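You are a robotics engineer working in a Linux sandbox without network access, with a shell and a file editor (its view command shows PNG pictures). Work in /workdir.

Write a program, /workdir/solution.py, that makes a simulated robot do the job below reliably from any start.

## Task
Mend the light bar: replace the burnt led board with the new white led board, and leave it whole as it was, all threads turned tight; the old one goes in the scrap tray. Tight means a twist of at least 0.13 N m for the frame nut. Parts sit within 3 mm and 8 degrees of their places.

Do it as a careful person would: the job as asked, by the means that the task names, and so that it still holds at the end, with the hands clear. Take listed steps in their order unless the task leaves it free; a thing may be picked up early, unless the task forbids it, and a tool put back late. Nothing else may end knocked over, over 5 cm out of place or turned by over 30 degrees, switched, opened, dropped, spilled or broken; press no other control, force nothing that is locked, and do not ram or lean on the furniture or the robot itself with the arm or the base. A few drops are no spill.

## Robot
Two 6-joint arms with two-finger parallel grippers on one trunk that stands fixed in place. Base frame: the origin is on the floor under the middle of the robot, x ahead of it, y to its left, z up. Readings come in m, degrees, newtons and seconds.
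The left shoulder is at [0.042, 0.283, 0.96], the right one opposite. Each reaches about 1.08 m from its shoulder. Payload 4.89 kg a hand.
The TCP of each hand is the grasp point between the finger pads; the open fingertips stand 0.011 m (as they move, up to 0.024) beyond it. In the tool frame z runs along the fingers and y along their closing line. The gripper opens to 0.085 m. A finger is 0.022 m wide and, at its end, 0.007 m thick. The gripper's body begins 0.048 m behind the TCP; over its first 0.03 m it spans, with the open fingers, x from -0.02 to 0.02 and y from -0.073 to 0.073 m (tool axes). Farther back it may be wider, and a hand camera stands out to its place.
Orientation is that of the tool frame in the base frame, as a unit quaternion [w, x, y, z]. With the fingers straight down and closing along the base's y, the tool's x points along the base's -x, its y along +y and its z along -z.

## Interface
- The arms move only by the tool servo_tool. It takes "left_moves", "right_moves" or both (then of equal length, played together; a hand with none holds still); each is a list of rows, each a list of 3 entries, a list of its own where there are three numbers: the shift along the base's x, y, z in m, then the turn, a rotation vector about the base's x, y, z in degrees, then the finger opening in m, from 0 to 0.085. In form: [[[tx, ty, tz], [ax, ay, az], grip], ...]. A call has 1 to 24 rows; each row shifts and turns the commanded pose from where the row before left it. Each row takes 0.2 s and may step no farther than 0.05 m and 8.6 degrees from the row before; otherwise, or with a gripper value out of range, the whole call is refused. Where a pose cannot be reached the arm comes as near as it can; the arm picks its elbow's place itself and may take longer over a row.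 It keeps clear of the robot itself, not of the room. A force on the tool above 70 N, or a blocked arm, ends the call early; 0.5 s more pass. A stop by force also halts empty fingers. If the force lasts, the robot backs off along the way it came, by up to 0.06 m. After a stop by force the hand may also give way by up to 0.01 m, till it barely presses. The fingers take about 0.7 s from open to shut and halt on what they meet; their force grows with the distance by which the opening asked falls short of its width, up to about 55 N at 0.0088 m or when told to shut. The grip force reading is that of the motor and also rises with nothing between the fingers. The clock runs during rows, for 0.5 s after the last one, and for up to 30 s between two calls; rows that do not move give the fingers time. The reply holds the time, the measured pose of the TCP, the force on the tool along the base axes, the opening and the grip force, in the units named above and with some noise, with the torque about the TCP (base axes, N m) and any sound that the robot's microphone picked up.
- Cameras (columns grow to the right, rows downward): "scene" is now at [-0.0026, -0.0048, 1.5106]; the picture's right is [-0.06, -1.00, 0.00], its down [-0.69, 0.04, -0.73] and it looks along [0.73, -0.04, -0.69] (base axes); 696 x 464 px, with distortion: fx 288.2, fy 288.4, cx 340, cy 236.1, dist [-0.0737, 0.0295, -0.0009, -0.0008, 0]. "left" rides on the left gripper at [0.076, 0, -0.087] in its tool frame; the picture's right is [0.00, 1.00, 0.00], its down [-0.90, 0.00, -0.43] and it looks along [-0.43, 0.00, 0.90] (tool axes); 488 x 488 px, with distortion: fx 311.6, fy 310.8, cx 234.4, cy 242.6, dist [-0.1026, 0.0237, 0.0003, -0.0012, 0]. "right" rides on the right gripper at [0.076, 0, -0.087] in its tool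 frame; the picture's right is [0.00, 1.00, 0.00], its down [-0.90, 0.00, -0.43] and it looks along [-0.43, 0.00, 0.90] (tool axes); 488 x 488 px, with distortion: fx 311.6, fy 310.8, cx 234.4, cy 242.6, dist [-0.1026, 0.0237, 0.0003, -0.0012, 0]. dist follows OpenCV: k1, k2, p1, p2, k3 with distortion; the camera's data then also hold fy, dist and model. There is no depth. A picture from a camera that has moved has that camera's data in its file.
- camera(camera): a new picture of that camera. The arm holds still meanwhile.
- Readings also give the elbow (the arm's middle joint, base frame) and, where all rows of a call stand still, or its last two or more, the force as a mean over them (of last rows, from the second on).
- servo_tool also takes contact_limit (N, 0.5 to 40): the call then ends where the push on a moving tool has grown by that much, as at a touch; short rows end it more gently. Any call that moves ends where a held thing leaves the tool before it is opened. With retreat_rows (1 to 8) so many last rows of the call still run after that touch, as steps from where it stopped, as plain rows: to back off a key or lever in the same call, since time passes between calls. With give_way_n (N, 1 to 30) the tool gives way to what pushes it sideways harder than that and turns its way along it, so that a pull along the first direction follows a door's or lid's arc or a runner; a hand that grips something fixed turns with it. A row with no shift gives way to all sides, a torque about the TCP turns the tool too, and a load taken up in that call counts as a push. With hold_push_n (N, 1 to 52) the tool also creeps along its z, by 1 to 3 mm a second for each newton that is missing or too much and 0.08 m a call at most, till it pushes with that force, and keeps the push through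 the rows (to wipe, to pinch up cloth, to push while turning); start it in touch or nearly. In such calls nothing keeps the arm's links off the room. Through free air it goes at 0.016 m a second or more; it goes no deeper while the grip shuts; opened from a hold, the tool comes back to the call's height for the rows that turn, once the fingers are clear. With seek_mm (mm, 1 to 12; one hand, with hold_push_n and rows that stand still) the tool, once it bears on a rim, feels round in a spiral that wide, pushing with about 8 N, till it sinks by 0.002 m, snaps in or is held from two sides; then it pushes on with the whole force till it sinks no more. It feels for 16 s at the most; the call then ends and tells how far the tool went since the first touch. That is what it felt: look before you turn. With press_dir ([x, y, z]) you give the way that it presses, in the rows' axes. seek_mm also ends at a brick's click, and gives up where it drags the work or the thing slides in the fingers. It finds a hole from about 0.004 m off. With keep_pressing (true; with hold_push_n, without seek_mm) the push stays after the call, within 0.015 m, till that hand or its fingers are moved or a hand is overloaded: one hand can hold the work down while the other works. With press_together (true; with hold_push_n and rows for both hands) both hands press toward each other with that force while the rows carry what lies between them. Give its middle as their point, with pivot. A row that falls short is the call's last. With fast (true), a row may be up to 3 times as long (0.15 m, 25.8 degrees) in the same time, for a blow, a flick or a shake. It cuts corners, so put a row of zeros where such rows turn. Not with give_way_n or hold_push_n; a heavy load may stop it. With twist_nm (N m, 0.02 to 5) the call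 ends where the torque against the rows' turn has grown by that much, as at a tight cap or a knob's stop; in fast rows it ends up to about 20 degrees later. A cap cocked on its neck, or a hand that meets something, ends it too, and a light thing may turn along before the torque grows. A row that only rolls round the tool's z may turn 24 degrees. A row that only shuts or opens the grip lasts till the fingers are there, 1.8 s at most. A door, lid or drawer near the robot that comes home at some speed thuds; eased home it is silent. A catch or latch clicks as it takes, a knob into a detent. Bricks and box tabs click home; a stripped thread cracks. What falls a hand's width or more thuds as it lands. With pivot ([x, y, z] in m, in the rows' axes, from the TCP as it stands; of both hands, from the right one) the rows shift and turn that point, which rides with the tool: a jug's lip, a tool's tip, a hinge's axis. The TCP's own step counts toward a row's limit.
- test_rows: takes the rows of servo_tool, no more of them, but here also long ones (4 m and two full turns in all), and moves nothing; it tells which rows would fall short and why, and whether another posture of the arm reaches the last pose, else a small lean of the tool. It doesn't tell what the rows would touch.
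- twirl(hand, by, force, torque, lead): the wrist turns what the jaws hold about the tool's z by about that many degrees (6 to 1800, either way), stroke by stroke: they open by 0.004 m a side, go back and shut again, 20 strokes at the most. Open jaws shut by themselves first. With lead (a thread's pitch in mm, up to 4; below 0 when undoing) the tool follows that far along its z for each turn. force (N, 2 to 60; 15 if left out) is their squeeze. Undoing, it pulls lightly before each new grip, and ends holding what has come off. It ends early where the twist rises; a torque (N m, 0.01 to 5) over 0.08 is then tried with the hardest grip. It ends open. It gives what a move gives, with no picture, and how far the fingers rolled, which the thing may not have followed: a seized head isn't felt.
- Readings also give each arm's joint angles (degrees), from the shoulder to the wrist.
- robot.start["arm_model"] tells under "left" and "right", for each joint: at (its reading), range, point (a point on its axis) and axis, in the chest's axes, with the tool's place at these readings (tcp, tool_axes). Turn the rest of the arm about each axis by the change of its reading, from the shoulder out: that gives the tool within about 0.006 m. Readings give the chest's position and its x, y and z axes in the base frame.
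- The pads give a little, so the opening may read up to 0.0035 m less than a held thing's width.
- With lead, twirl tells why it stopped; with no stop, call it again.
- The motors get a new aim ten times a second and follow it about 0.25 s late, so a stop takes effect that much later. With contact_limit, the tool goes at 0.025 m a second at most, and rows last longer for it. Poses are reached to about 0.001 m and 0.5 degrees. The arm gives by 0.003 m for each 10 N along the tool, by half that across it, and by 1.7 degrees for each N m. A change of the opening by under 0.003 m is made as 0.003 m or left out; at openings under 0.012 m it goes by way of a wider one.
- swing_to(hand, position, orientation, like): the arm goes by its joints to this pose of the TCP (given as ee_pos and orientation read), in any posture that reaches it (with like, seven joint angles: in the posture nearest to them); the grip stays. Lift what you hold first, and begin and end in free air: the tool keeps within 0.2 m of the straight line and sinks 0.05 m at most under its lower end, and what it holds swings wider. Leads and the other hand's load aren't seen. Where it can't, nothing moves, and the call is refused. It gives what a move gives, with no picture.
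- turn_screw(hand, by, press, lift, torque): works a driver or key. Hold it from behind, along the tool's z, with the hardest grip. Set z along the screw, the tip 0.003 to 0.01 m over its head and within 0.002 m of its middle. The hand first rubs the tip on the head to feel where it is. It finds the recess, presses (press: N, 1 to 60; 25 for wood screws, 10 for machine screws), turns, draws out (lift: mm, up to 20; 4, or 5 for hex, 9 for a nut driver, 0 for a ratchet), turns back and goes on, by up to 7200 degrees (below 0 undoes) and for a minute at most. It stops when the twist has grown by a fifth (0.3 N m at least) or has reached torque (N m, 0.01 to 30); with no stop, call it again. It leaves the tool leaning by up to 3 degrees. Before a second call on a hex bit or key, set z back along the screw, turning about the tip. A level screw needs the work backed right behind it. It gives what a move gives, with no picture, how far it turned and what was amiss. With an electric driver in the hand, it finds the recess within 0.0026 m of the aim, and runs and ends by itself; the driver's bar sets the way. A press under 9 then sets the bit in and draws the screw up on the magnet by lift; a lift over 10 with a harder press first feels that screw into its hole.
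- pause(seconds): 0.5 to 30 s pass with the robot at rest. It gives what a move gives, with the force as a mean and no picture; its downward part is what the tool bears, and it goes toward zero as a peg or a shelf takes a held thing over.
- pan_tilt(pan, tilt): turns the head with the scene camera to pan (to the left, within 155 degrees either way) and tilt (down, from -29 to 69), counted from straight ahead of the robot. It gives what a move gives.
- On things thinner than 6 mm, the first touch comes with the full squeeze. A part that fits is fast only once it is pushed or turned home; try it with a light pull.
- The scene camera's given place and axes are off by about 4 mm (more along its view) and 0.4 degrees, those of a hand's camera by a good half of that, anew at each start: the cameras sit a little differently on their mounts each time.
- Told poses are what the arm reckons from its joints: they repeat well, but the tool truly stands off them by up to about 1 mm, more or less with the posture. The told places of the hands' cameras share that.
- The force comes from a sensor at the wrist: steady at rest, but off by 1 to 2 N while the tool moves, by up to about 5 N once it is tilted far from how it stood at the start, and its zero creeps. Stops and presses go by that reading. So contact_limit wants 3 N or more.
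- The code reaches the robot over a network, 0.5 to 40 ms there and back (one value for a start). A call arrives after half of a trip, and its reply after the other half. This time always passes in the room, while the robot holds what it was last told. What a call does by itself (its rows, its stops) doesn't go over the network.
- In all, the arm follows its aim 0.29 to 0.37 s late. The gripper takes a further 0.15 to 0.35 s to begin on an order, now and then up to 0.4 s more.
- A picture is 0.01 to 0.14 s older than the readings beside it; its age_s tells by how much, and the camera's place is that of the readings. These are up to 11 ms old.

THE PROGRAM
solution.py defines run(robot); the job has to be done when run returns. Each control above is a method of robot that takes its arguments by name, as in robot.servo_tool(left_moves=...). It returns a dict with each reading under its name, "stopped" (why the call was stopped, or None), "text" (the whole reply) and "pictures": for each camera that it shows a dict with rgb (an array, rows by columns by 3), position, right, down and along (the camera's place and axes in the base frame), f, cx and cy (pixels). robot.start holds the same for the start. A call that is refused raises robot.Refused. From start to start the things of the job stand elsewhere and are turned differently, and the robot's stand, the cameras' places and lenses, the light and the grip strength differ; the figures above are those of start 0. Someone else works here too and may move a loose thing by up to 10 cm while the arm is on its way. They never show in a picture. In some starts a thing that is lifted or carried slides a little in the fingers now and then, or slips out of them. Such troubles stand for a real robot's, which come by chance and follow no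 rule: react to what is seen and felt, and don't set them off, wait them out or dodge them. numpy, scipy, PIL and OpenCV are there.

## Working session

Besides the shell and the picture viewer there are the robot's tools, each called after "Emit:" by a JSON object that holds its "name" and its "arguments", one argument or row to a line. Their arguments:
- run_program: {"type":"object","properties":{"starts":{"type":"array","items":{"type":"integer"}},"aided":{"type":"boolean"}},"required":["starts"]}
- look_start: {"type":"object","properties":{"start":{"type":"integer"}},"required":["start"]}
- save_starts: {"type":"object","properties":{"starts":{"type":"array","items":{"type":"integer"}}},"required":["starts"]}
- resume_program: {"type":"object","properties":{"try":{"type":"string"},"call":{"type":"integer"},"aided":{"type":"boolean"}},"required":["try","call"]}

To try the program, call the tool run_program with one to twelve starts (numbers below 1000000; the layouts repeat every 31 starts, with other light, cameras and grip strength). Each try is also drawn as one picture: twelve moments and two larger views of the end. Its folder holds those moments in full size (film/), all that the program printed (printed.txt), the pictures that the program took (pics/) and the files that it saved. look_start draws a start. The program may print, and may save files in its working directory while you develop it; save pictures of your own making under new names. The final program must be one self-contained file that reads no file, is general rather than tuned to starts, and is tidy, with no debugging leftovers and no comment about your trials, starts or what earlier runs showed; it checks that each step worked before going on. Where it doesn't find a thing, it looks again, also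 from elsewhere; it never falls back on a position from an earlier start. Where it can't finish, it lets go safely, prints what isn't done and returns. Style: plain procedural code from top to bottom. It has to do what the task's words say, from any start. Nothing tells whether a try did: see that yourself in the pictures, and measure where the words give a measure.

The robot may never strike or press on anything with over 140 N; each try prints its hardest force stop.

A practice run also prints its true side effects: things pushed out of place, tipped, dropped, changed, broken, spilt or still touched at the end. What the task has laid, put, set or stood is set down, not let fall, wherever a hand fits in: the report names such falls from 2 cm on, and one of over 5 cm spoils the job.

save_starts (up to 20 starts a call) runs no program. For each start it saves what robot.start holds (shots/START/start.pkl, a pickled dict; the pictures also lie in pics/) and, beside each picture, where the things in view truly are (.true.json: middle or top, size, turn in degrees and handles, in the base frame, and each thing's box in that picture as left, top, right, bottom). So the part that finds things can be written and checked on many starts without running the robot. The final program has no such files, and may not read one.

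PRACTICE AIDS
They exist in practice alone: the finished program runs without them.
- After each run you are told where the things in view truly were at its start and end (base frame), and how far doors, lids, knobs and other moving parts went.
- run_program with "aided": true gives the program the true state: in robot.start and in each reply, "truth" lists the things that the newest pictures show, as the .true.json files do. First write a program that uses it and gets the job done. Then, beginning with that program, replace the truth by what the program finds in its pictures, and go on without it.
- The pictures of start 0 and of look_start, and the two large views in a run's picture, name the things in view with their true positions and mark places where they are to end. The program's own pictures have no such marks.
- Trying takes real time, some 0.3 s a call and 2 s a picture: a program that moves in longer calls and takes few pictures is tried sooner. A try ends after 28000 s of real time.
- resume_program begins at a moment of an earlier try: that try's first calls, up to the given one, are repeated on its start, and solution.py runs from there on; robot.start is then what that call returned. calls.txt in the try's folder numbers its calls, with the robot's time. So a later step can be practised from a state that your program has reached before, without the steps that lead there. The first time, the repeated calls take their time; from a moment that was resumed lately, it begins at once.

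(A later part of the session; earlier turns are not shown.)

```bash
cd /workdir; cat > tab.py <<'E'
import json,pickle,numpy as np
for s in range(31):
    T={}
    for c in ['scene','left','right']:
        for t in json.load(open(f'shots/{s}/pics/000_{c}.true.json'))['things']:
            T[t['name']]=t
    f=np.array(T['clamp frame']['centre'])
    w=T['white led board']; tr=T.get('scrap tray')
    print(s,'frame',f[:2],'white',np.round(np.array(w['centre'])-[f[0],f[1],0],3),w['yaw'],'tilt',w['tilt'],w['foot_top_z'],'tray',tr and (np.round(np.array(tr['centre'])-[f[0],f[1],0],3),tr['yaw'],tr['tilt']), [k for k in T if 'size' not in T[k]])
E
python3 tab.py
python3 - <<'E'
import pickle,numpy as np
from PIL import Image
import json
ims=[]
for s in range(31):
    d=pickle.load(open(f'/workdir/shots/{s}/start.pkl','rb'))
    T={t['name']:t for t in json.load(open(f'/workdir/shots/{s}/pics/000_scene.true.json'))['things']}
    b=T['clamp frame']['box']
    cx,cy=(b[0]+b[2])//2,(b[1]+b[3])//2
    im=Image.fromarray(d['pictures']['scene']['rgb']).crop((cx-110,cy-50,cx+140,cy+60)).resize((625,275),Image.LANCZOS)
    ims.append(im)
for k in range(0,31,12):
    M=Image.new('RGB',(625*3,275*4))
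    for i,im in enumerate(ims[k:k+12]): M.paste(im,((i%3)*625,(i//3)*275))
    M.save(f'/workdir/m{k}.png')
E
```

```text
0 frame [0.82 0.09] white [-0.103 -0.26   0.775] -90.0 tilt 0 [0.768, 0.781] tray (array([ 0.002, -0.255,  0.773]), -90.0, 0) []
1 frame [0.77 0.04] white [-0.111 -0.174  0.772] -71.0 tilt 4 [0.76, 0.783] tray (array([ 0.002, -0.255,  0.773]), -90.0, 0) []
2 frame [0.82 0.04] white [-0.103 -0.26   0.775] -90.0 tilt 0 [0.768, 0.781] tray (array([ 0.002, -0.255,  0.773]), -90.0, 0) []
3 frame [0.92 0.19] white [-0.138 -0.151  0.767] 90.0 tilt 0 [0.76, 0.773] tray None []
4 frame [0.87 0.09] white [-0.1   -0.155  0.771] 64.0 tilt 3 [0.76, 0.782] tray (array([ 0.002, -0.255,  0.773]), -90.0, 0) []
5 frame [0.82 0.19] white [-0.105 -0.33   0.771] 87.0 tilt 7 [0.757, 0.786] tray (array([ 0.002, -0.255,  0.773]), -90.0, 0) []
6 frame [0.87 0.09] white [-0.021 -0.145  0.767] -4.0 tilt 0 [0.76, 0.773] tray (array([-0.016, -0.293,  0.773]), 85.0, 0) []
7 frame [0.87 0.14] white [-0.102 -0.237  0.775] 91.0 tilt 0 [0.768, 0.781] tray None []
8 frame [ 0.87 -0.01] white [-0.076 -0.2    0.772] 90.0 tilt 15 [0.76, 0.783] tray (array([ 0.002, -0.255,  0.773]), -90.0, 0) []
9 frame [0.82 0.09] white [-0.091 -0.302  0.775] 87.0 tilt 0 [0.768, 0.781] tray (array([ 0.002, -0.255,  0.773]), -90.0, 0) []
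10 frame [0.82 0.04] white [-0.119 -0.173  0.771] 119.0 tilt 4 [0.76, 0.783] tray (array([ 0.002, -0.255,  0.773]), -90.0, 0) []
11 frame [0.87 0.09] white [-0.123 -0.358  0.768] 69.0 tilt 7 [0.753, 0.783] tray (array([ 0.002, -0.255,  0.773]), -90.0, 0) []
12 frame [0.87 0.09] white [ 0.034 -0.153  0.803] -111.0 tilt 56 [0.754, 0.852] tray None []
13 frame [0.92 0.14] white [-0.094 -0.328  0.772] 88.0 tilt 7 [0.757, 0.786] tray (array([-0.102, -0.125,  0.773]), 84.0, 0) []
14 frame [0.82 0.09] white [-0.138 -0.209  0.769] 82.0 tilt 17 [0.754, 0.784] tray (array([ 0.002, -0.255,  0.773]), -90.0, 0) []
15 frame [0.87 0.04] white [-0.103 -0.337  0.771] -118.0 tilt 7 [0.756, 0.785] tray (array([ 0.002, -0.255,  0.773]), -90.0, 0) []
16 frame [0.82 0.09] white [-0.106 -0.204  0.773] 105.0 tilt 6 [0.76, 0.787] tray (array([ 0.002, -0.255,  0.773]), -90.0, 0) []
17 frame [0.82 0.19] white [-0.094 -0.207  0.774] 104.0 tilt 6 [0.76, 0.787] tray (array([ 0.002, -0.255,  0.773]), -90.0, 0) []
18 frame [0.82 0.14] white [-0.133 -0.151  0.767] 83.0 tilt 0 [0.76, 0.773] tray (array([ 0.002, -0.255,  0.773]), -90.0, 0) []
19 frame [0.82 0.04] white [-0.097 -0.35   0.769] -104.0 tilt 7 [0.754, 0.784] tray (array([ 0.002, -0.255,  0.773]), -90.0, 0) []
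20 frame [0.82 0.04] white [-0.141 -0.226  0.767] 94.0 tilt 0 [0.76, 0.773] tray (array([-0.018, -0.273,  0.773]), -91.0, 0) []
21 frame [0.82 0.04] white [-0.128 -0.272  0.772] -107.0 tilt 17 [0.754, 0.79] tray (array([ 0.002, -0.255,  0.773]), -90.0, 0) []
22 frame [0.77 0.19] white [-0.136 -0.3    0.769] 89.0 tilt 17 [0.757, 0.782] tray (array([ 0.002, -0.255,  0.773]), -90.0, 0) []
23 frame [0.87 0.09] white [-0.093 -0.206  0.773] 104.0 tilt 6 [0.76, 0.787] tray None []
24 frame [0.77 0.14] white [-0.132 -0.355  0.768] -89.0 tilt 7 [0.754, 0.783] tray (array([-0.009, -0.235,  0.773]), 93.0, 0) ['right spring contact', 'left spring contact']
25 frame [0.92 0.19] white [-0.124 -0.181  0.771] 77.0 tilt 14 [0.76, 0.782] tray (array([ 0.002, -0.255,  0.773]), -90.0, 0) []
26 frame [0.92 0.19] white [-0.11  -0.204  0.773] 88.0 tilt 6 [0.76, 0.787] tray None []
27 frame [0.87 0.04] white [-0.103 -0.26   0.775] -90.0 tilt 0 [0.768, 0.781] tray (array([-0.021, -0.226,  0.773]), -93.0, 0) []
28 frame [0.82 0.14] white [-0.113 -0.314  0.773] -73.0 tilt 7 [0.759, 0.788] tray (array([ 0.002, -0.255,  0.773]), -90.0, 0) []
29 frame [ 0.87 -0.01] white [-0.103 -0.26   0.775] -90.0 tilt 0 [0.768, 0.781] tray (array([ 0.002, -0.255,  0.773]), -90.0, 0) []
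30 frame [ 0.87 -0.01] white [-0.103 -0.26   0.775] -90.0 tilt 0 [0.768, 0.781] tray (array([ 0.002, -0.255,  0.773]), -90.0, 0) []
```

View /workdir/m0.png

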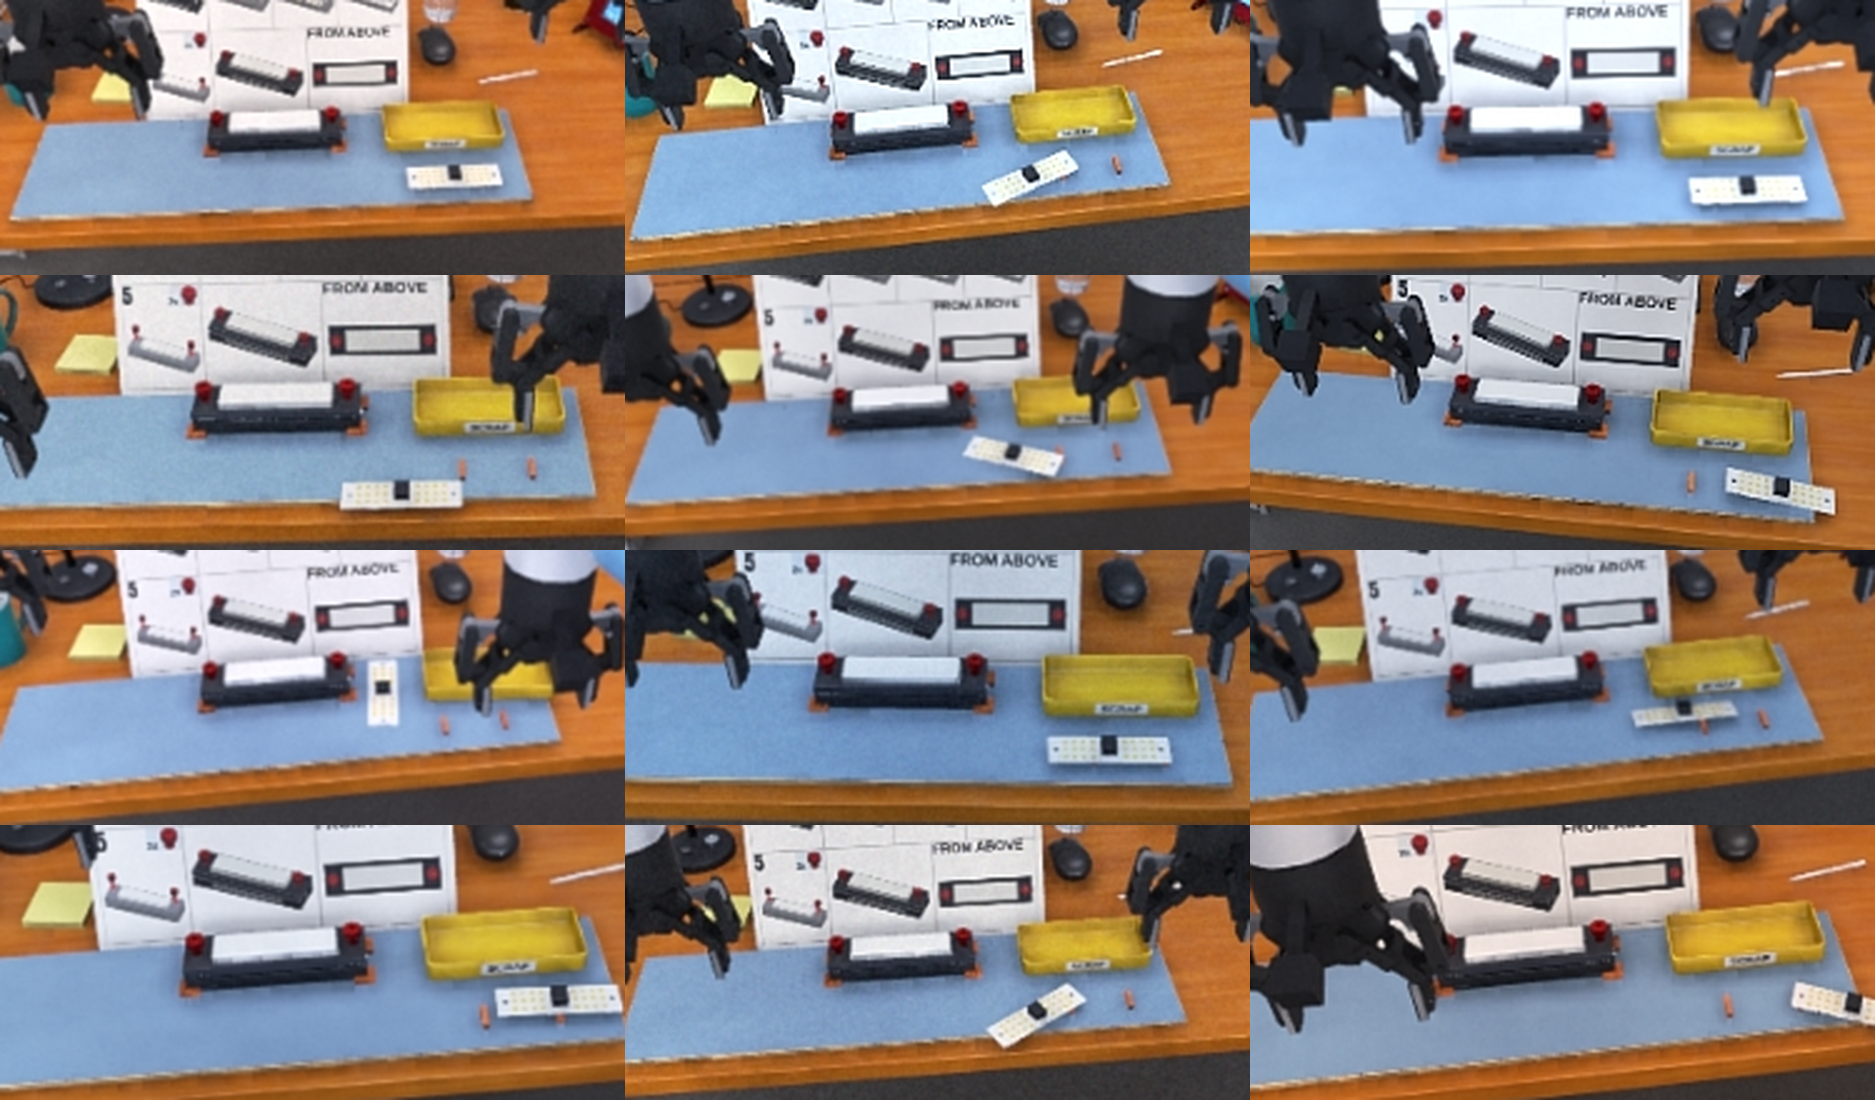

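View /workdir/m12.png

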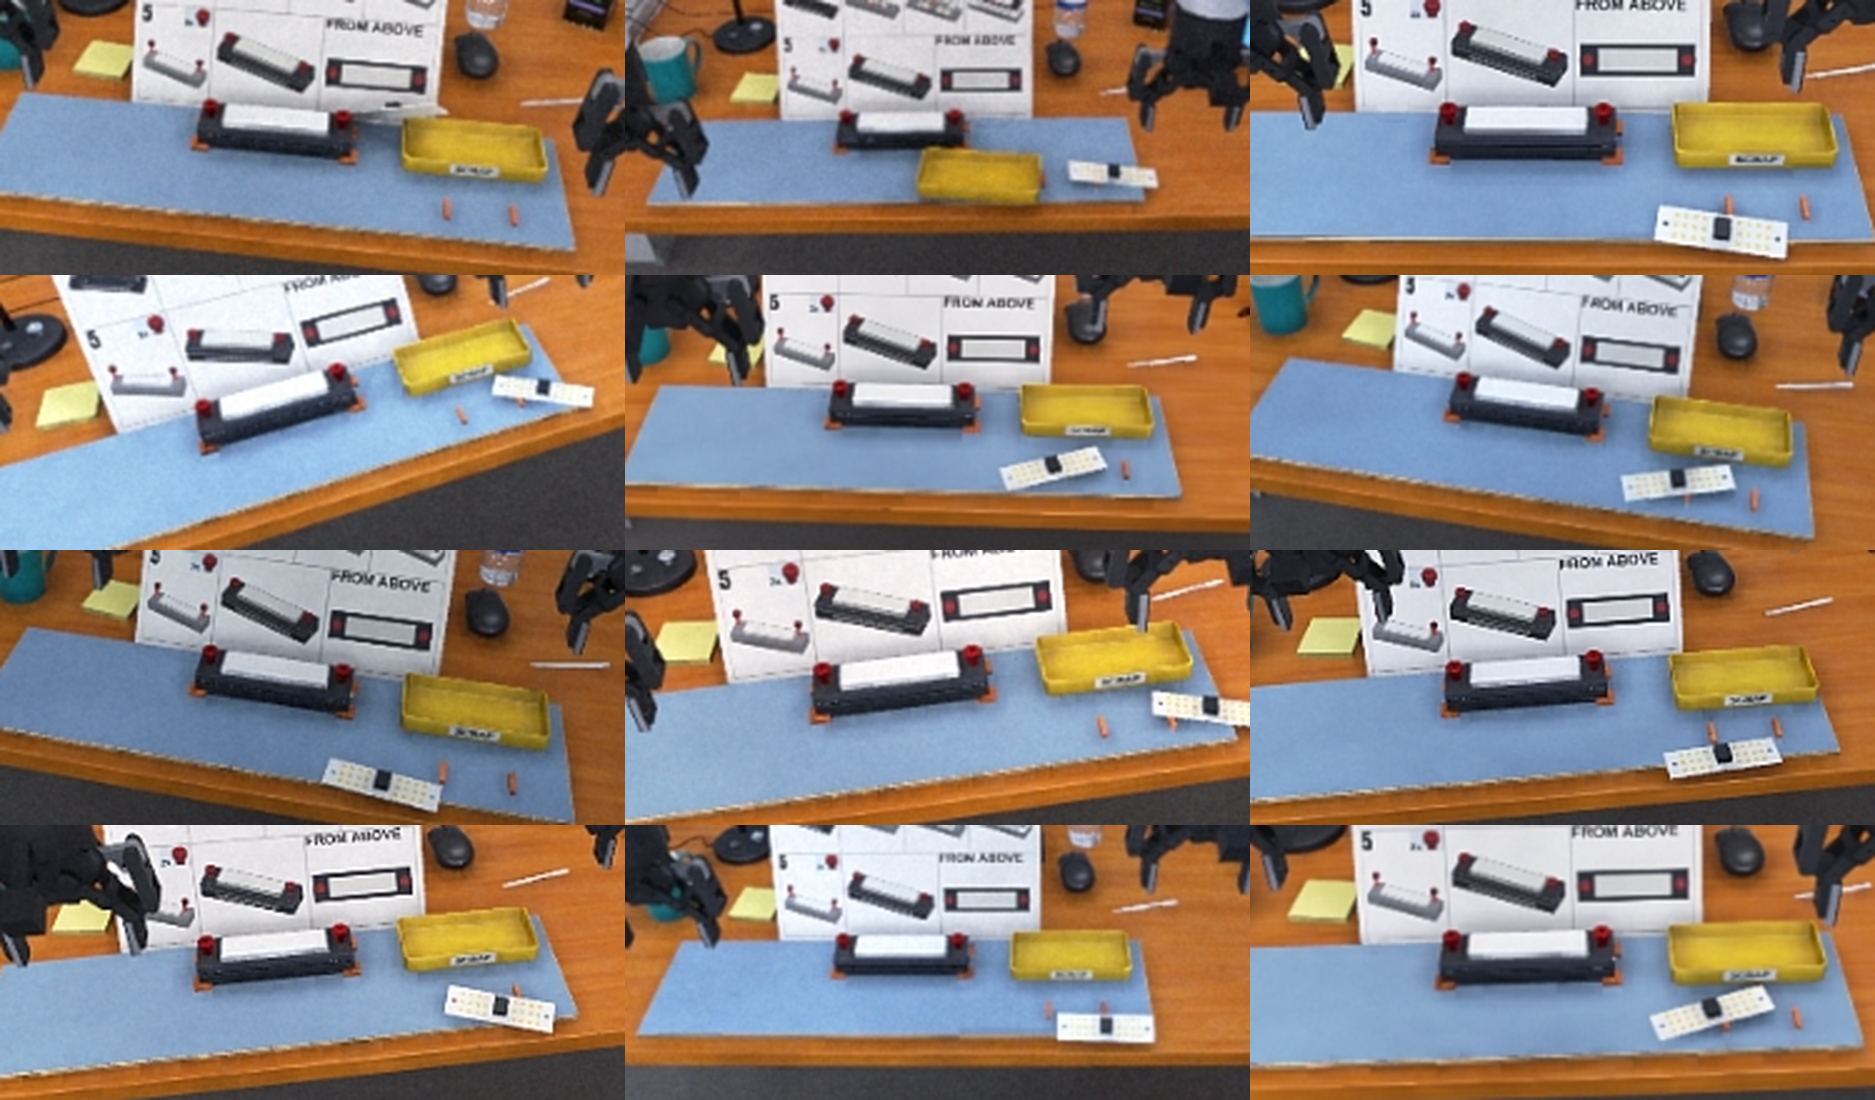

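View /workdir/m24.png

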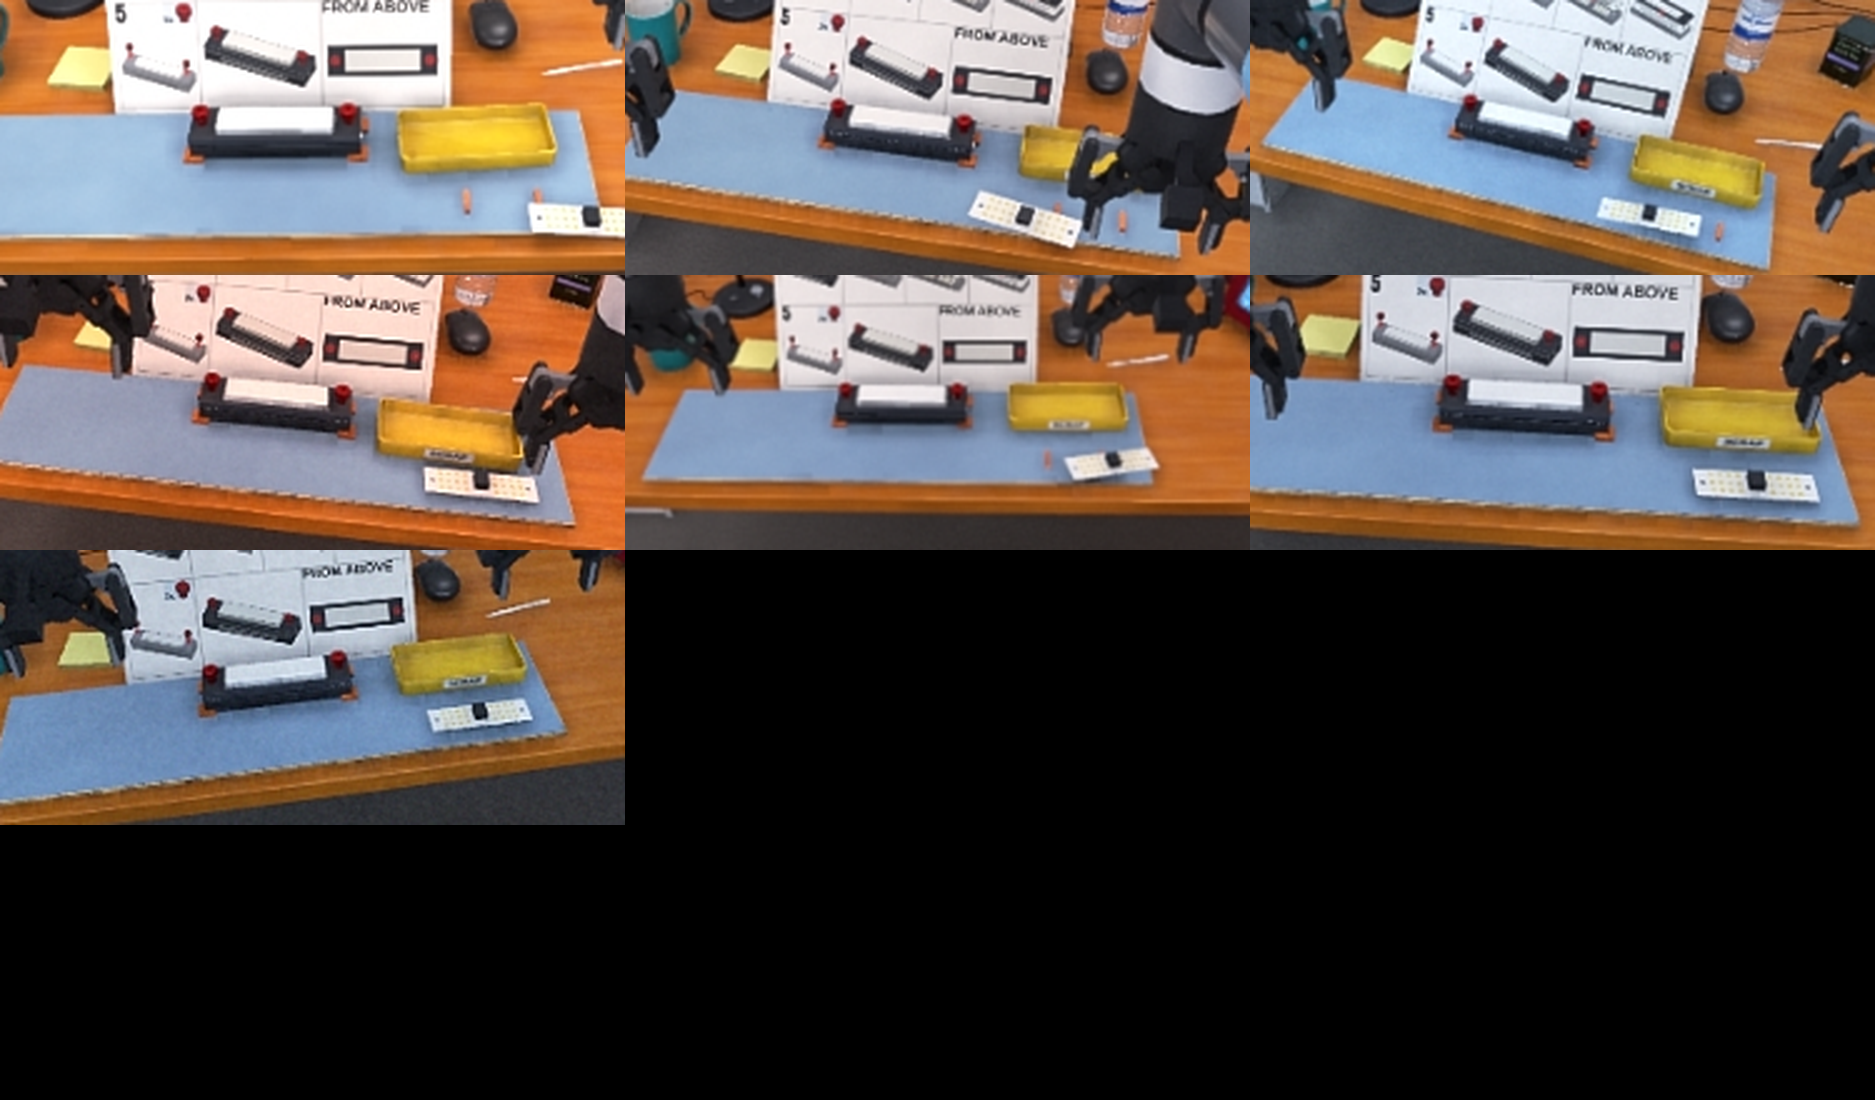

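```bash
cd /workdir; cat > lib_explore.py <<'E'
import numpy as np, pickle
from scipy.spatial.transform import Rotation as Rot
S={}
def upd(r):
    S['r']=r; return r
def pose(h):
    r=S['r']; q=r[h+'_orientation']
    return np.array(r[h+'_ee_pos']), Rot.from_quat([q[1],q[2],q[3],q[0]])
DOWN=Rot.from_quat([0,1,0,0])
def ori(yaw=0,pitch=0,roll=0):
    return Rot.from_euler('z',yaw,degrees=True)*Rot.from_euler('y',pitch,degrees=True)*Rot.from_euler('x',roll,degrees=True)*DOWN
def go(robot,h,p,R=None,g=None,step=0.04,**kw):
    p0,R0=pose(h)
    if R is None: R=R0
    if g is None: g=S.get('g'+h,0.085)
    S['g'+h]=g
    d=np.array(p)-p0; rv=(R*R0.inv()).as_rotvec(degrees=True)
    n=int(max(1,np.ceil(np.linalg.norm(d)/step),np.ceil(np.linalg.norm(rv)/8)))
    k=n
    while k>0:
        m=min(k,24); k-=m
        r=upd(robot.servo_tool(**{h+'_moves':[[list(map(float,d/n)),list(map(float,rv/n)),float(g)]]*m},**kw))
        if r['stopped']: print('stopped',r['stopped']); break
    return r
def snap(robot,c,name=None):
    r=upd(robot.camera(camera=c))
    return r
E
cat lib_explore.py > solution.py; cat >> solution.py <<'E'
def run(robot):
    upd(robot.start)
    print(robot.start.get('truth'))
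    fx,fy=0.82,0.09
    r=go(robot,'left',[fx-0.08,fy+0.1,1.02],ori(0,-25)); print(r['text'], list(r['pictures']))
    r=snap(robot,'left'); print(r['text'])
    go(robot,'left',[fx+0.02,fy+0.11,1.0],ori(0,-25)); snap(robot,'left')
    go(robot,'left',[fx+0.02,fy-0.0,1.0],ori(0,-25)); snap(robot,'left')
    go(robot,'left',[fx+0.02,fy-0.11,1.0],ori(0,-25)); snap(robot,'left')
    go(robot,'left',[fx+0.02,fy-0.11,0.93],ori(0,-25)); snap(robot,'left')
    go(robot,'left',[fx+0.02,fy+0.11,0.93],ori(0,-25)); snap(robot,'left')
    go(robot,'left',[fx+0.0,fy,0.88],ori(0,0)); snap(robot,'left')
    go(robot,'left',[fx+0.0,fy+0.086,0.845],ori(0,0)); snap(robot,'left')
    go(robot,'left',[fx+0.0,fy-0.086,0.845],ori(0,0)); snap(robot,'left')
    go(robot,'left',[fx-0.05,fy-0.06,0.81],ori(0,-30)); snap(robot,'left')
    go(robot,'left',[fx-0.05,fy+0.06,0.81],ori(0,-30)); snap(robot,'left')
    go(robot,'left',[fx-0.05,fy+0.2,1.0],ori(0,0)); 
    go(robot,'right',[0.717,-0.17,0.83],ori(0,0)); snap(robot,'right')
    go(robot,'right',[0.68,-0.17,0.8],ori(0,-40)); snap(robot,'right')
    r=go(robot,'right',[0.68,-0.17,0.9],ori(0,0)); print(r.get('truth'))
E
```

```text
(no output)
```

Emit:
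{"name": "run_program", "arguments": {
  "starts": [0],
  "aided": true
}}

```text
start 0: the program crashed; ended at 2 s after 2 calls; force stops 0; side effects: none; picture: runs/004_start0/film.png
truly, at the start (base frame, m): white led board middle [0.717, -0.17, 0.775], turned -90.0 degrees; opal diffuser middle [0.82, 0.09, 0.791], turned -90.0 degrees; clamp frame middle [0.82, 0.09, 0.788], turned -90.0 degrees; frame nut middle [0.82, 0.176, 0.803], turned -90.0 degrees; frame nut middle [0.82, 0.004, 0.803], turned -90.0 degrees; lightbar scrap top [0.822, -0.165, 0.764], turned -90.0 degrees; scrap tray middle [0.822, -0.165, 0.773], turned -90.0 degrees; light bar board middle [0.775, 0.09, 0.759], turned -90.0 degrees
truly, at the end (base frame, m): white led board middle [0.717, -0.17, 0.775], turned -90.0 degrees; opal diffuser middle [0.82, 0.09, 0.791], turned -90.0 degrees; clamp frame middle [0.82, 0.09, 0.788], turned -90.0 degrees; frame nut middle [0.82, 0.176, 0.803], turned -90.0 degrees; frame nut middle [0.82, 0.004, 0.803], turned -90.0 degrees; lightbar scrap top [0.822, -0.165, 0.764], turned -90.0 degrees; light bar housing middle [0.82, 0.09, 0.779], turned -90.0 degrees; light bar board middle [0.775, 0.09, 0.759], turned -90.0 degrees; light bar leaflet middle [0.976, 0.09, 0.883], turned -90.0 degrees; scrap tray middle [0.822, -0.165, 0.773], turned -90.0 degrees; sticky notes middle [0.97, 0.36, 0.755], turned -97.0 degrees
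775], 'size': [0.134, 0.04, 0.013], 'yaw': -90.0, 'tilt': 0, 'foot_top_z': [0.768, 0.781]}, {'name': 'opal diffuser', 'centre': [0.82, 0.09, 0.791], 'size': [0.192, 0.05, 0.022], 'yaw': -90.0, 'tilt': 0, 'foot_top_z': [0.78, 0.802]}, {'name': 'clamp frame', 'centre': [0.82, 0.09, 0.788], 'size': [0.2, 0.056, 0.01], 'yaw': -90.0, 'tilt': 0, 'foot_top_z': [0.783, 0.793]}, {'name': 'frame nut', 'centre': [0.82, 0.176, 0.803], 'size': [0.021, 0.02, 0.021], 'yaw': -90.0, 'tilt': 0, 'foot_top_z': [0.793, 0.814]}, {'name': 'frame nut', 'centre': [0.82, 0.004, 0.803], 'size': [0.021, 0.02, 0.021], 'yaw': -90.0, 'tilt': 0, 'foot_top_z': [0.793, 0.814]}, {'name': 'lightbar scrap', 'top': [0.822, -0.165, 0.764], 'size': [0.174, 0.079], 'yaw': -90.0}, {'name': 'scrap tray', 'centre': [0.822, -0.165, 0.773], 'size': [0.18, 0.085, 0.026], 'yaw': -90.0, 'tilt': 0, 'foot_top_z': [0.76, 0.786]}, {'name': 'light bar board', 'centre': [0.775, 0.09, 0.759], 'size': [0.74, 0.2, 0.018], 'yaw': -90.0, 'tilt': 0, 'foot_top_z': [0.75, 0.768]}]
time_s: 2.0
left_ee_pos: [0.7394, 0.1903, 1.0198]
left_orientation: [0.216, -0.001, 0.976, -0.001]
left_wrist_force: [0.3, -0.3, -1.3]
left_wrist_torque: [0.01, -0.03, 0.06]
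left_opening: 0.0853
left_finger_force: 0.0
left_joint angles: [9.2, 21.6, 0.0, 92.0, 138.3, 93.7, 8.4]
left_elbow: [0.213, 0.3878, 1.3548]
right_ee_pos: [0.6227, -0.2671, 1.0806]
right_orientation: [0.0, 0.0, 1.0, 0.0]
right_wrist_force: [-0.3, 0.0, -0.2]
right_wrist_torque: [-0.02, -0.05, -0.01]
right_opening: 0.0853
right_finger_force: 0.1
right_joint angles: [1.9, 10.7, 0.0, 87.3, 98.1, 90.0, 1.9]
right_elbow: [0.1389, -0.41, 1.3782]
left joints allow a turn about the tool's z of: [180.0, -160.0]
chest position: [0.0001, 0.0001, 0.96]
chest axes: [[1.0, -0.0001, -0.0001], [0.0001, 1.0, 0.0], [0.0001, 0.0, 1.0]]
head pan, tilt: [-3.3, 43.4] []
taken
Traceback (most recent call last):
  File "solution.py", line 34, in run
    go(robot,'left',[fx+0.02,fy+0.11,1.0],ori(0,-25)); snap(robot,'left')
    ~~^^^^^^^^^^^^^^^^^^^^^^^^^^^^^^^^^^^^^^^^^^^^^^^
  File "solution.py", line 13, in go
    p0,R0=pose(h)
          ~~~~^^^
  File "solution.py", line 7, in pose
    r=S['r']; q=r[h+'_orientation']
                ~^^^^^^^^^^^^^^^^^^
KeyError: 'left_orientation'
```

```bash
cd /workdir; sed -i 's/    r=upd(robot.camera(camera=c))/    r=robot.camera(camera=c)/' lib_explore.py solution.py; sed -i "s/r=snap(robot,'left'); print(r\['text'\])/r=snap(robot,'left'); print(r.keys(), r['text'])/" solution.py; ls runs/004_start0 runs/004_start0/*; cat runs/004_start0/calls.txt
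```

```text
runs/004_start0/calls.txt
runs/004_start0/film.png
runs/004_start0/printed.txt
runs/004_start0/solution.py

runs/004_start0:
calls.txt
film
film.png
pics
printed.txt
solution.py

runs/004_start0/film:
00_0s.png
01_0s.png
02_0s.png
03_0s.png
04_0s.png
05_0s.png
06_2s.png
07_2s.png
08_2s.png
09_2s.png
10_2s.png
11_2s.png

runs/004_start0/pics:
000_left.json
000_left.png
000_right.json
000_right.png
000_scene.json
000_scene.png
002_left.json
002_left.png
1 2.0 s servo_tool
2 2.0 s camera
```

Emit:
{"name": "run_program", "arguments": {
  "starts": [0],
  "aided": true
}}

```text
start 0: the program ran to its end; ended at 25 s after 28 calls; force stops 0; side effects: none; picture: runs/005_start0/film.png
truly, at the start (base frame, m): white led board middle [0.717, -0.17, 0.775], turned -90.0 degrees; opal diffuser middle [0.82, 0.09, 0.791], turned -90.0 degrees; clamp frame middle [0.82, 0.09, 0.788], turned -90.0 degrees; frame nut middle [0.82, 0.176, 0.803], turned -90.0 degrees; frame nut middle [0.82, 0.004, 0.803], turned -90.0 degrees; lightbar scrap top [0.822, -0.165, 0.764], turned -90.0 degrees; scrap tray middle [0.822, -0.165, 0.773], turned -90.0 degrees; light bar board middle [0.775, 0.09, 0.759], turned -90.0 degrees
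truly, at the end (base frame, m): white led board middle [0.717, -0.17, 0.775], turned -90.0 degrees; opal diffuser middle [0.82, 0.09, 0.791], turned -90.0 degrees; clamp frame middle [0.82, 0.09, 0.788], turned -90.0 degrees; frame nut middle [0.82, 0.176, 0.803], turned -90.0 degrees; frame nut middle [0.82, 0.004, 0.803], turned -90.0 degrees; lightbar scrap top [0.822, -0.165, 0.764], turned -90.0 degrees; scrap tray middle [0.822, -0.165, 0.773], turned -90.0 degrees; light bar housing middle [0.82, 0.09, 0.779], turned -90.0 degrees; light bar board middle [0.775, 0.09, 0.759], turned -90.0 degrees; sticky notes middle [0.97, 0.36, 0.755], turned -97.0 degrees; light bar leaflet middle [0.976, 0.09, 0.883], turned -90.0 degrees; stylus middle [0.966, -0.3, 0.753], turned -78.0 degrees; mug middle [0.98, 0.5, 0.797], turned -30.0 degrees; computer mouse middle [1.05, -0.185, 0.769], turned -84.0 degrees; rechargeable battery middle [0.925, 0.585, 0.775], turned -90.0 degrees; rechargeable battery middle [0.925, 0.62, 0.775], turned -90.0 degrees
truly, parts that move: near light head turns from -20 (shut) to 30 (open) degrees: 0 at the start, 0 to 0 on the way, 0 at the end; near dimmer dial turns from -120 (shut) to 120 (open) degrees: 0 at the start, 0 to 0 on the way, 0 at the end; near light switch turns from -12 (shut) to 12 (open) degrees: 12 at the start, 12 to 12 on the way, 12 at the end
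.0, -160.0]
chest position: [0.0001, 0.0001, 0.96]
chest axes: [[1.0, -0.0001, -0.0001], [0.0001, 1.0, 0.0], [0.0001, 0.0, 1.0]]
head pan, tilt: [-3.3, 43.4] []
dict_keys(['stopped', 'text', 'taken', 'truth', 'pictures']) taken
[{'name': 'white led board', 'centre': [0.717, -0.17, 0.775], 'size': [0.134, 0.04, 0.013], 'yaw': -90.0, 'tilt': 0, 'foot_top_z': [0.768, 0.781]}, {'name': 'opal diffuser', 'centre': [0.82, 0.09, 0.791], 'size': [0.192, 0.05, 0.022], 'yaw': -90.0, 'tilt': 0, 'foot_top_z': [0.78, 0.802]}, {'name': 'clamp frame', 'centre': [0.82, 0.09, 0.788], 'size': [0.2, 0.056, 0.01], 'yaw': -90.0, 'tilt': 0, 'foot_top_z': [0.783, 0.793]}, {'name': 'frame nut', 'centre': [0.82, 0.176, 0.803], 'size': [0.021, 0.02, 0.021], 'yaw': -90.0, 'tilt': 0, 'foot_top_z': [0.793, 0.814]}, {'name': 'frame nut', 'centre': [0.82, 0.004, 0.803], 'size': [0.021, 0.02, 0.021], 'yaw': -90.0, 'tilt': 0, 'foot_top_z': [0.793, 0.814]}, {'name': 'lightbar scrap', 'top': [0.822, -0.165, 0.764], 'size': [0.174, 0.079], 'yaw': -90.0}, {'name': 'scrap tray', 'centre': [0.822, -0.165, 0.773], 'size': [0.18, 0.085, 0.026], 'yaw': -90.0, 'tilt': 0, 'foot_top_z': [0.76, 0.786]}, {'name': 'light bar housing', 'centre': [0.82, 0.09, 0.779], 'size': [0.2, 0.056, 0.038], 'yaw': -90.0, 'tilt': 0, 'foot_top_z': [0.76, 0.798]}, {'name': 'light bar board', 'centre': [0.775, 0.09, 0.759], 'size': [0.74, 0.2, 0.018], 'yaw': -90.0, 'tilt': 0, 'foot_top_z': [0.75, 0.768]}, {'name': 'sticky notes', 'centre': [0.97, 0.36, 0.755], 'size': [0.076, 0.076, 0.01], 'yaw': -97.0, 'tilt': 0, 'foot_top_z': [0.75, 0.76]}, {'name': 'light bar leaflet', 'centre': [0.976, 0.09, 0.883], 'size': [0.42, 0.193, 0.265], 'yaw': -90.0, 'tilt': 0, 'foot_top_z': [0.75, 1.015]}, {'name': 'stylus', 'centre': [0.966, -0.3, 0.753],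 'size': [0.112, 0.007, 0.006], 'yaw': -78.0, 'tilt': 0, 'foot_top_z': [0.749, 0.756]}, {'name': 'mug', 'centre': [0.98, 0.5, 0.797], 'size': [0.116, 0.078, 0.095], 'yaw': -30.0, 'tilt': 0, 'foot_top_z': [0.75, 0.845], 'handles': [[1.027, 0.473, 0.805]]}, {'name': 'computer mouse', 'centre': [1.05, -0.185, 0.769], 'size': [0.063, 0.112, 0.038], 'yaw': -84.0, 'tilt': 0, 'foot_top_z': [0.75, 0.788]}, {'name': 'rechargeable battery', 'centre': [0.925, 0.585, 0.775], 'size': [0.014, 0.014, 0.05], 'yaw': -90.0, 'tilt': 0, 'foot_top_z': [0.75, 0.8]}, {'name': 'rechargeable battery', 'centre': [0.925, 0.62, 0.775], 'size': [0.014, 0.014, 0.05], 'yaw': -90.0, 'tilt': 0, 'foot_top_z': [0.75, 0.8]}]
```

```bash
cd /workdir; cat > mont.py <<'E'
import sys
from PIL import Image,ImageDraw
out=sys.argv[1]; cols=int(sys.argv[2]); sc=float(sys.argv[3]); fs=sys.argv[4:]
ims=[Image.open(f).convert('RGB') for f in fs]
w=int(max(i.width for i in ims)*sc); h=int(max(i.height for i in ims)*sc)
rows=(len(ims)+cols-1)//cols
M=Image.new('RGB',(w*cols,h*rows))
for k,(i,f) in enumerate(zip(ims,fs)):
    i=i.resize((int(i.width*sc),int(i.height*sc)),Image.LANCZOS)
    ImageDraw.Draw(i).text((3,3),'/'.join(f.split('/')[-3::2]),fill=(0,255,0))
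    M.paste(i,((k%cols)*w,(k//cols)*h))
M.save(out)
E
ls runs/005_start0/pics/*.png; P=runs/005_start0/pics; python3 mont.py a.png 3 1.3 $P/002_left.png $P/004_left.png $P/006_left.png $P/008_left.png $P/010_left.png $P/012_left.png;  python3 mont.py b.png 3 1.3 $P/014_left.png $P/016_left.png $P/018_left.png $P/020_left.png $P/025_right.png $P/027_right.png
```

```text
runs/005_start0/pics/000_left.png
runs/005_start0/pics/000_right.png
runs/005_start0/pics/000_scene.png
runs/005_start0/pics/002_left.png
runs/005_start0/pics/004_left.png
runs/005_start0/pics/006_left.png
runs/005_start0/pics/009_left.png
runs/005_start0/pics/011_left.png
runs/005_start0/pics/013_left.png
runs/005_start0/pics/015_left.png
runs/005_start0/pics/018_left.png
runs/005_start0/pics/020_left.png
runs/005_start0/pics/022_left.png
runs/005_start0/pics/024_left.png
runs/005_start0/pics/028_right.png
runs/005_start0/pics/030_right.pngTraceback (most recent call last):
  File "/workdir/mont.py", line 4, in <module>
    ims=[Image.open(f).convert('RGB') for f in fs]
         ~~~~~~~~~~^^^
    fp = builtins.open(filename, "rb")
FileNotFoundError: [Errno 2] No such file or directory: 'runs/005_start0/pics/008_left.png'
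Traceback (most recent call last):
  File "/workdir/mont.py", line 4, in <module>
    ims=[Image.open(f).convert('RGB') for f in fs]
         ~~~~~~~~~~^^^
FileNotFoundError: [Errno 2] No such file or directory: 'runs/005_start0/pics/014_left.png'
```

View /workdir/a.png

```text
The path /workdir/a.png does not exist. Please provide a valid path.
```

View /workdir/b.png

```text
The path /workdir/b.png does not exist. Please provide a valid path.
```

```bash
cd /workdir; P=runs/005_start0/pics; L=($(ls $P/*.png | grep -v 000_)); python3 mont.py a.png 3 1.3 ${L[@]:0:6};  python3 mont.py b.png 3 1.3 ${L[@]:6:4} ${L[@]:11:2}
```

```text
(no output)
```

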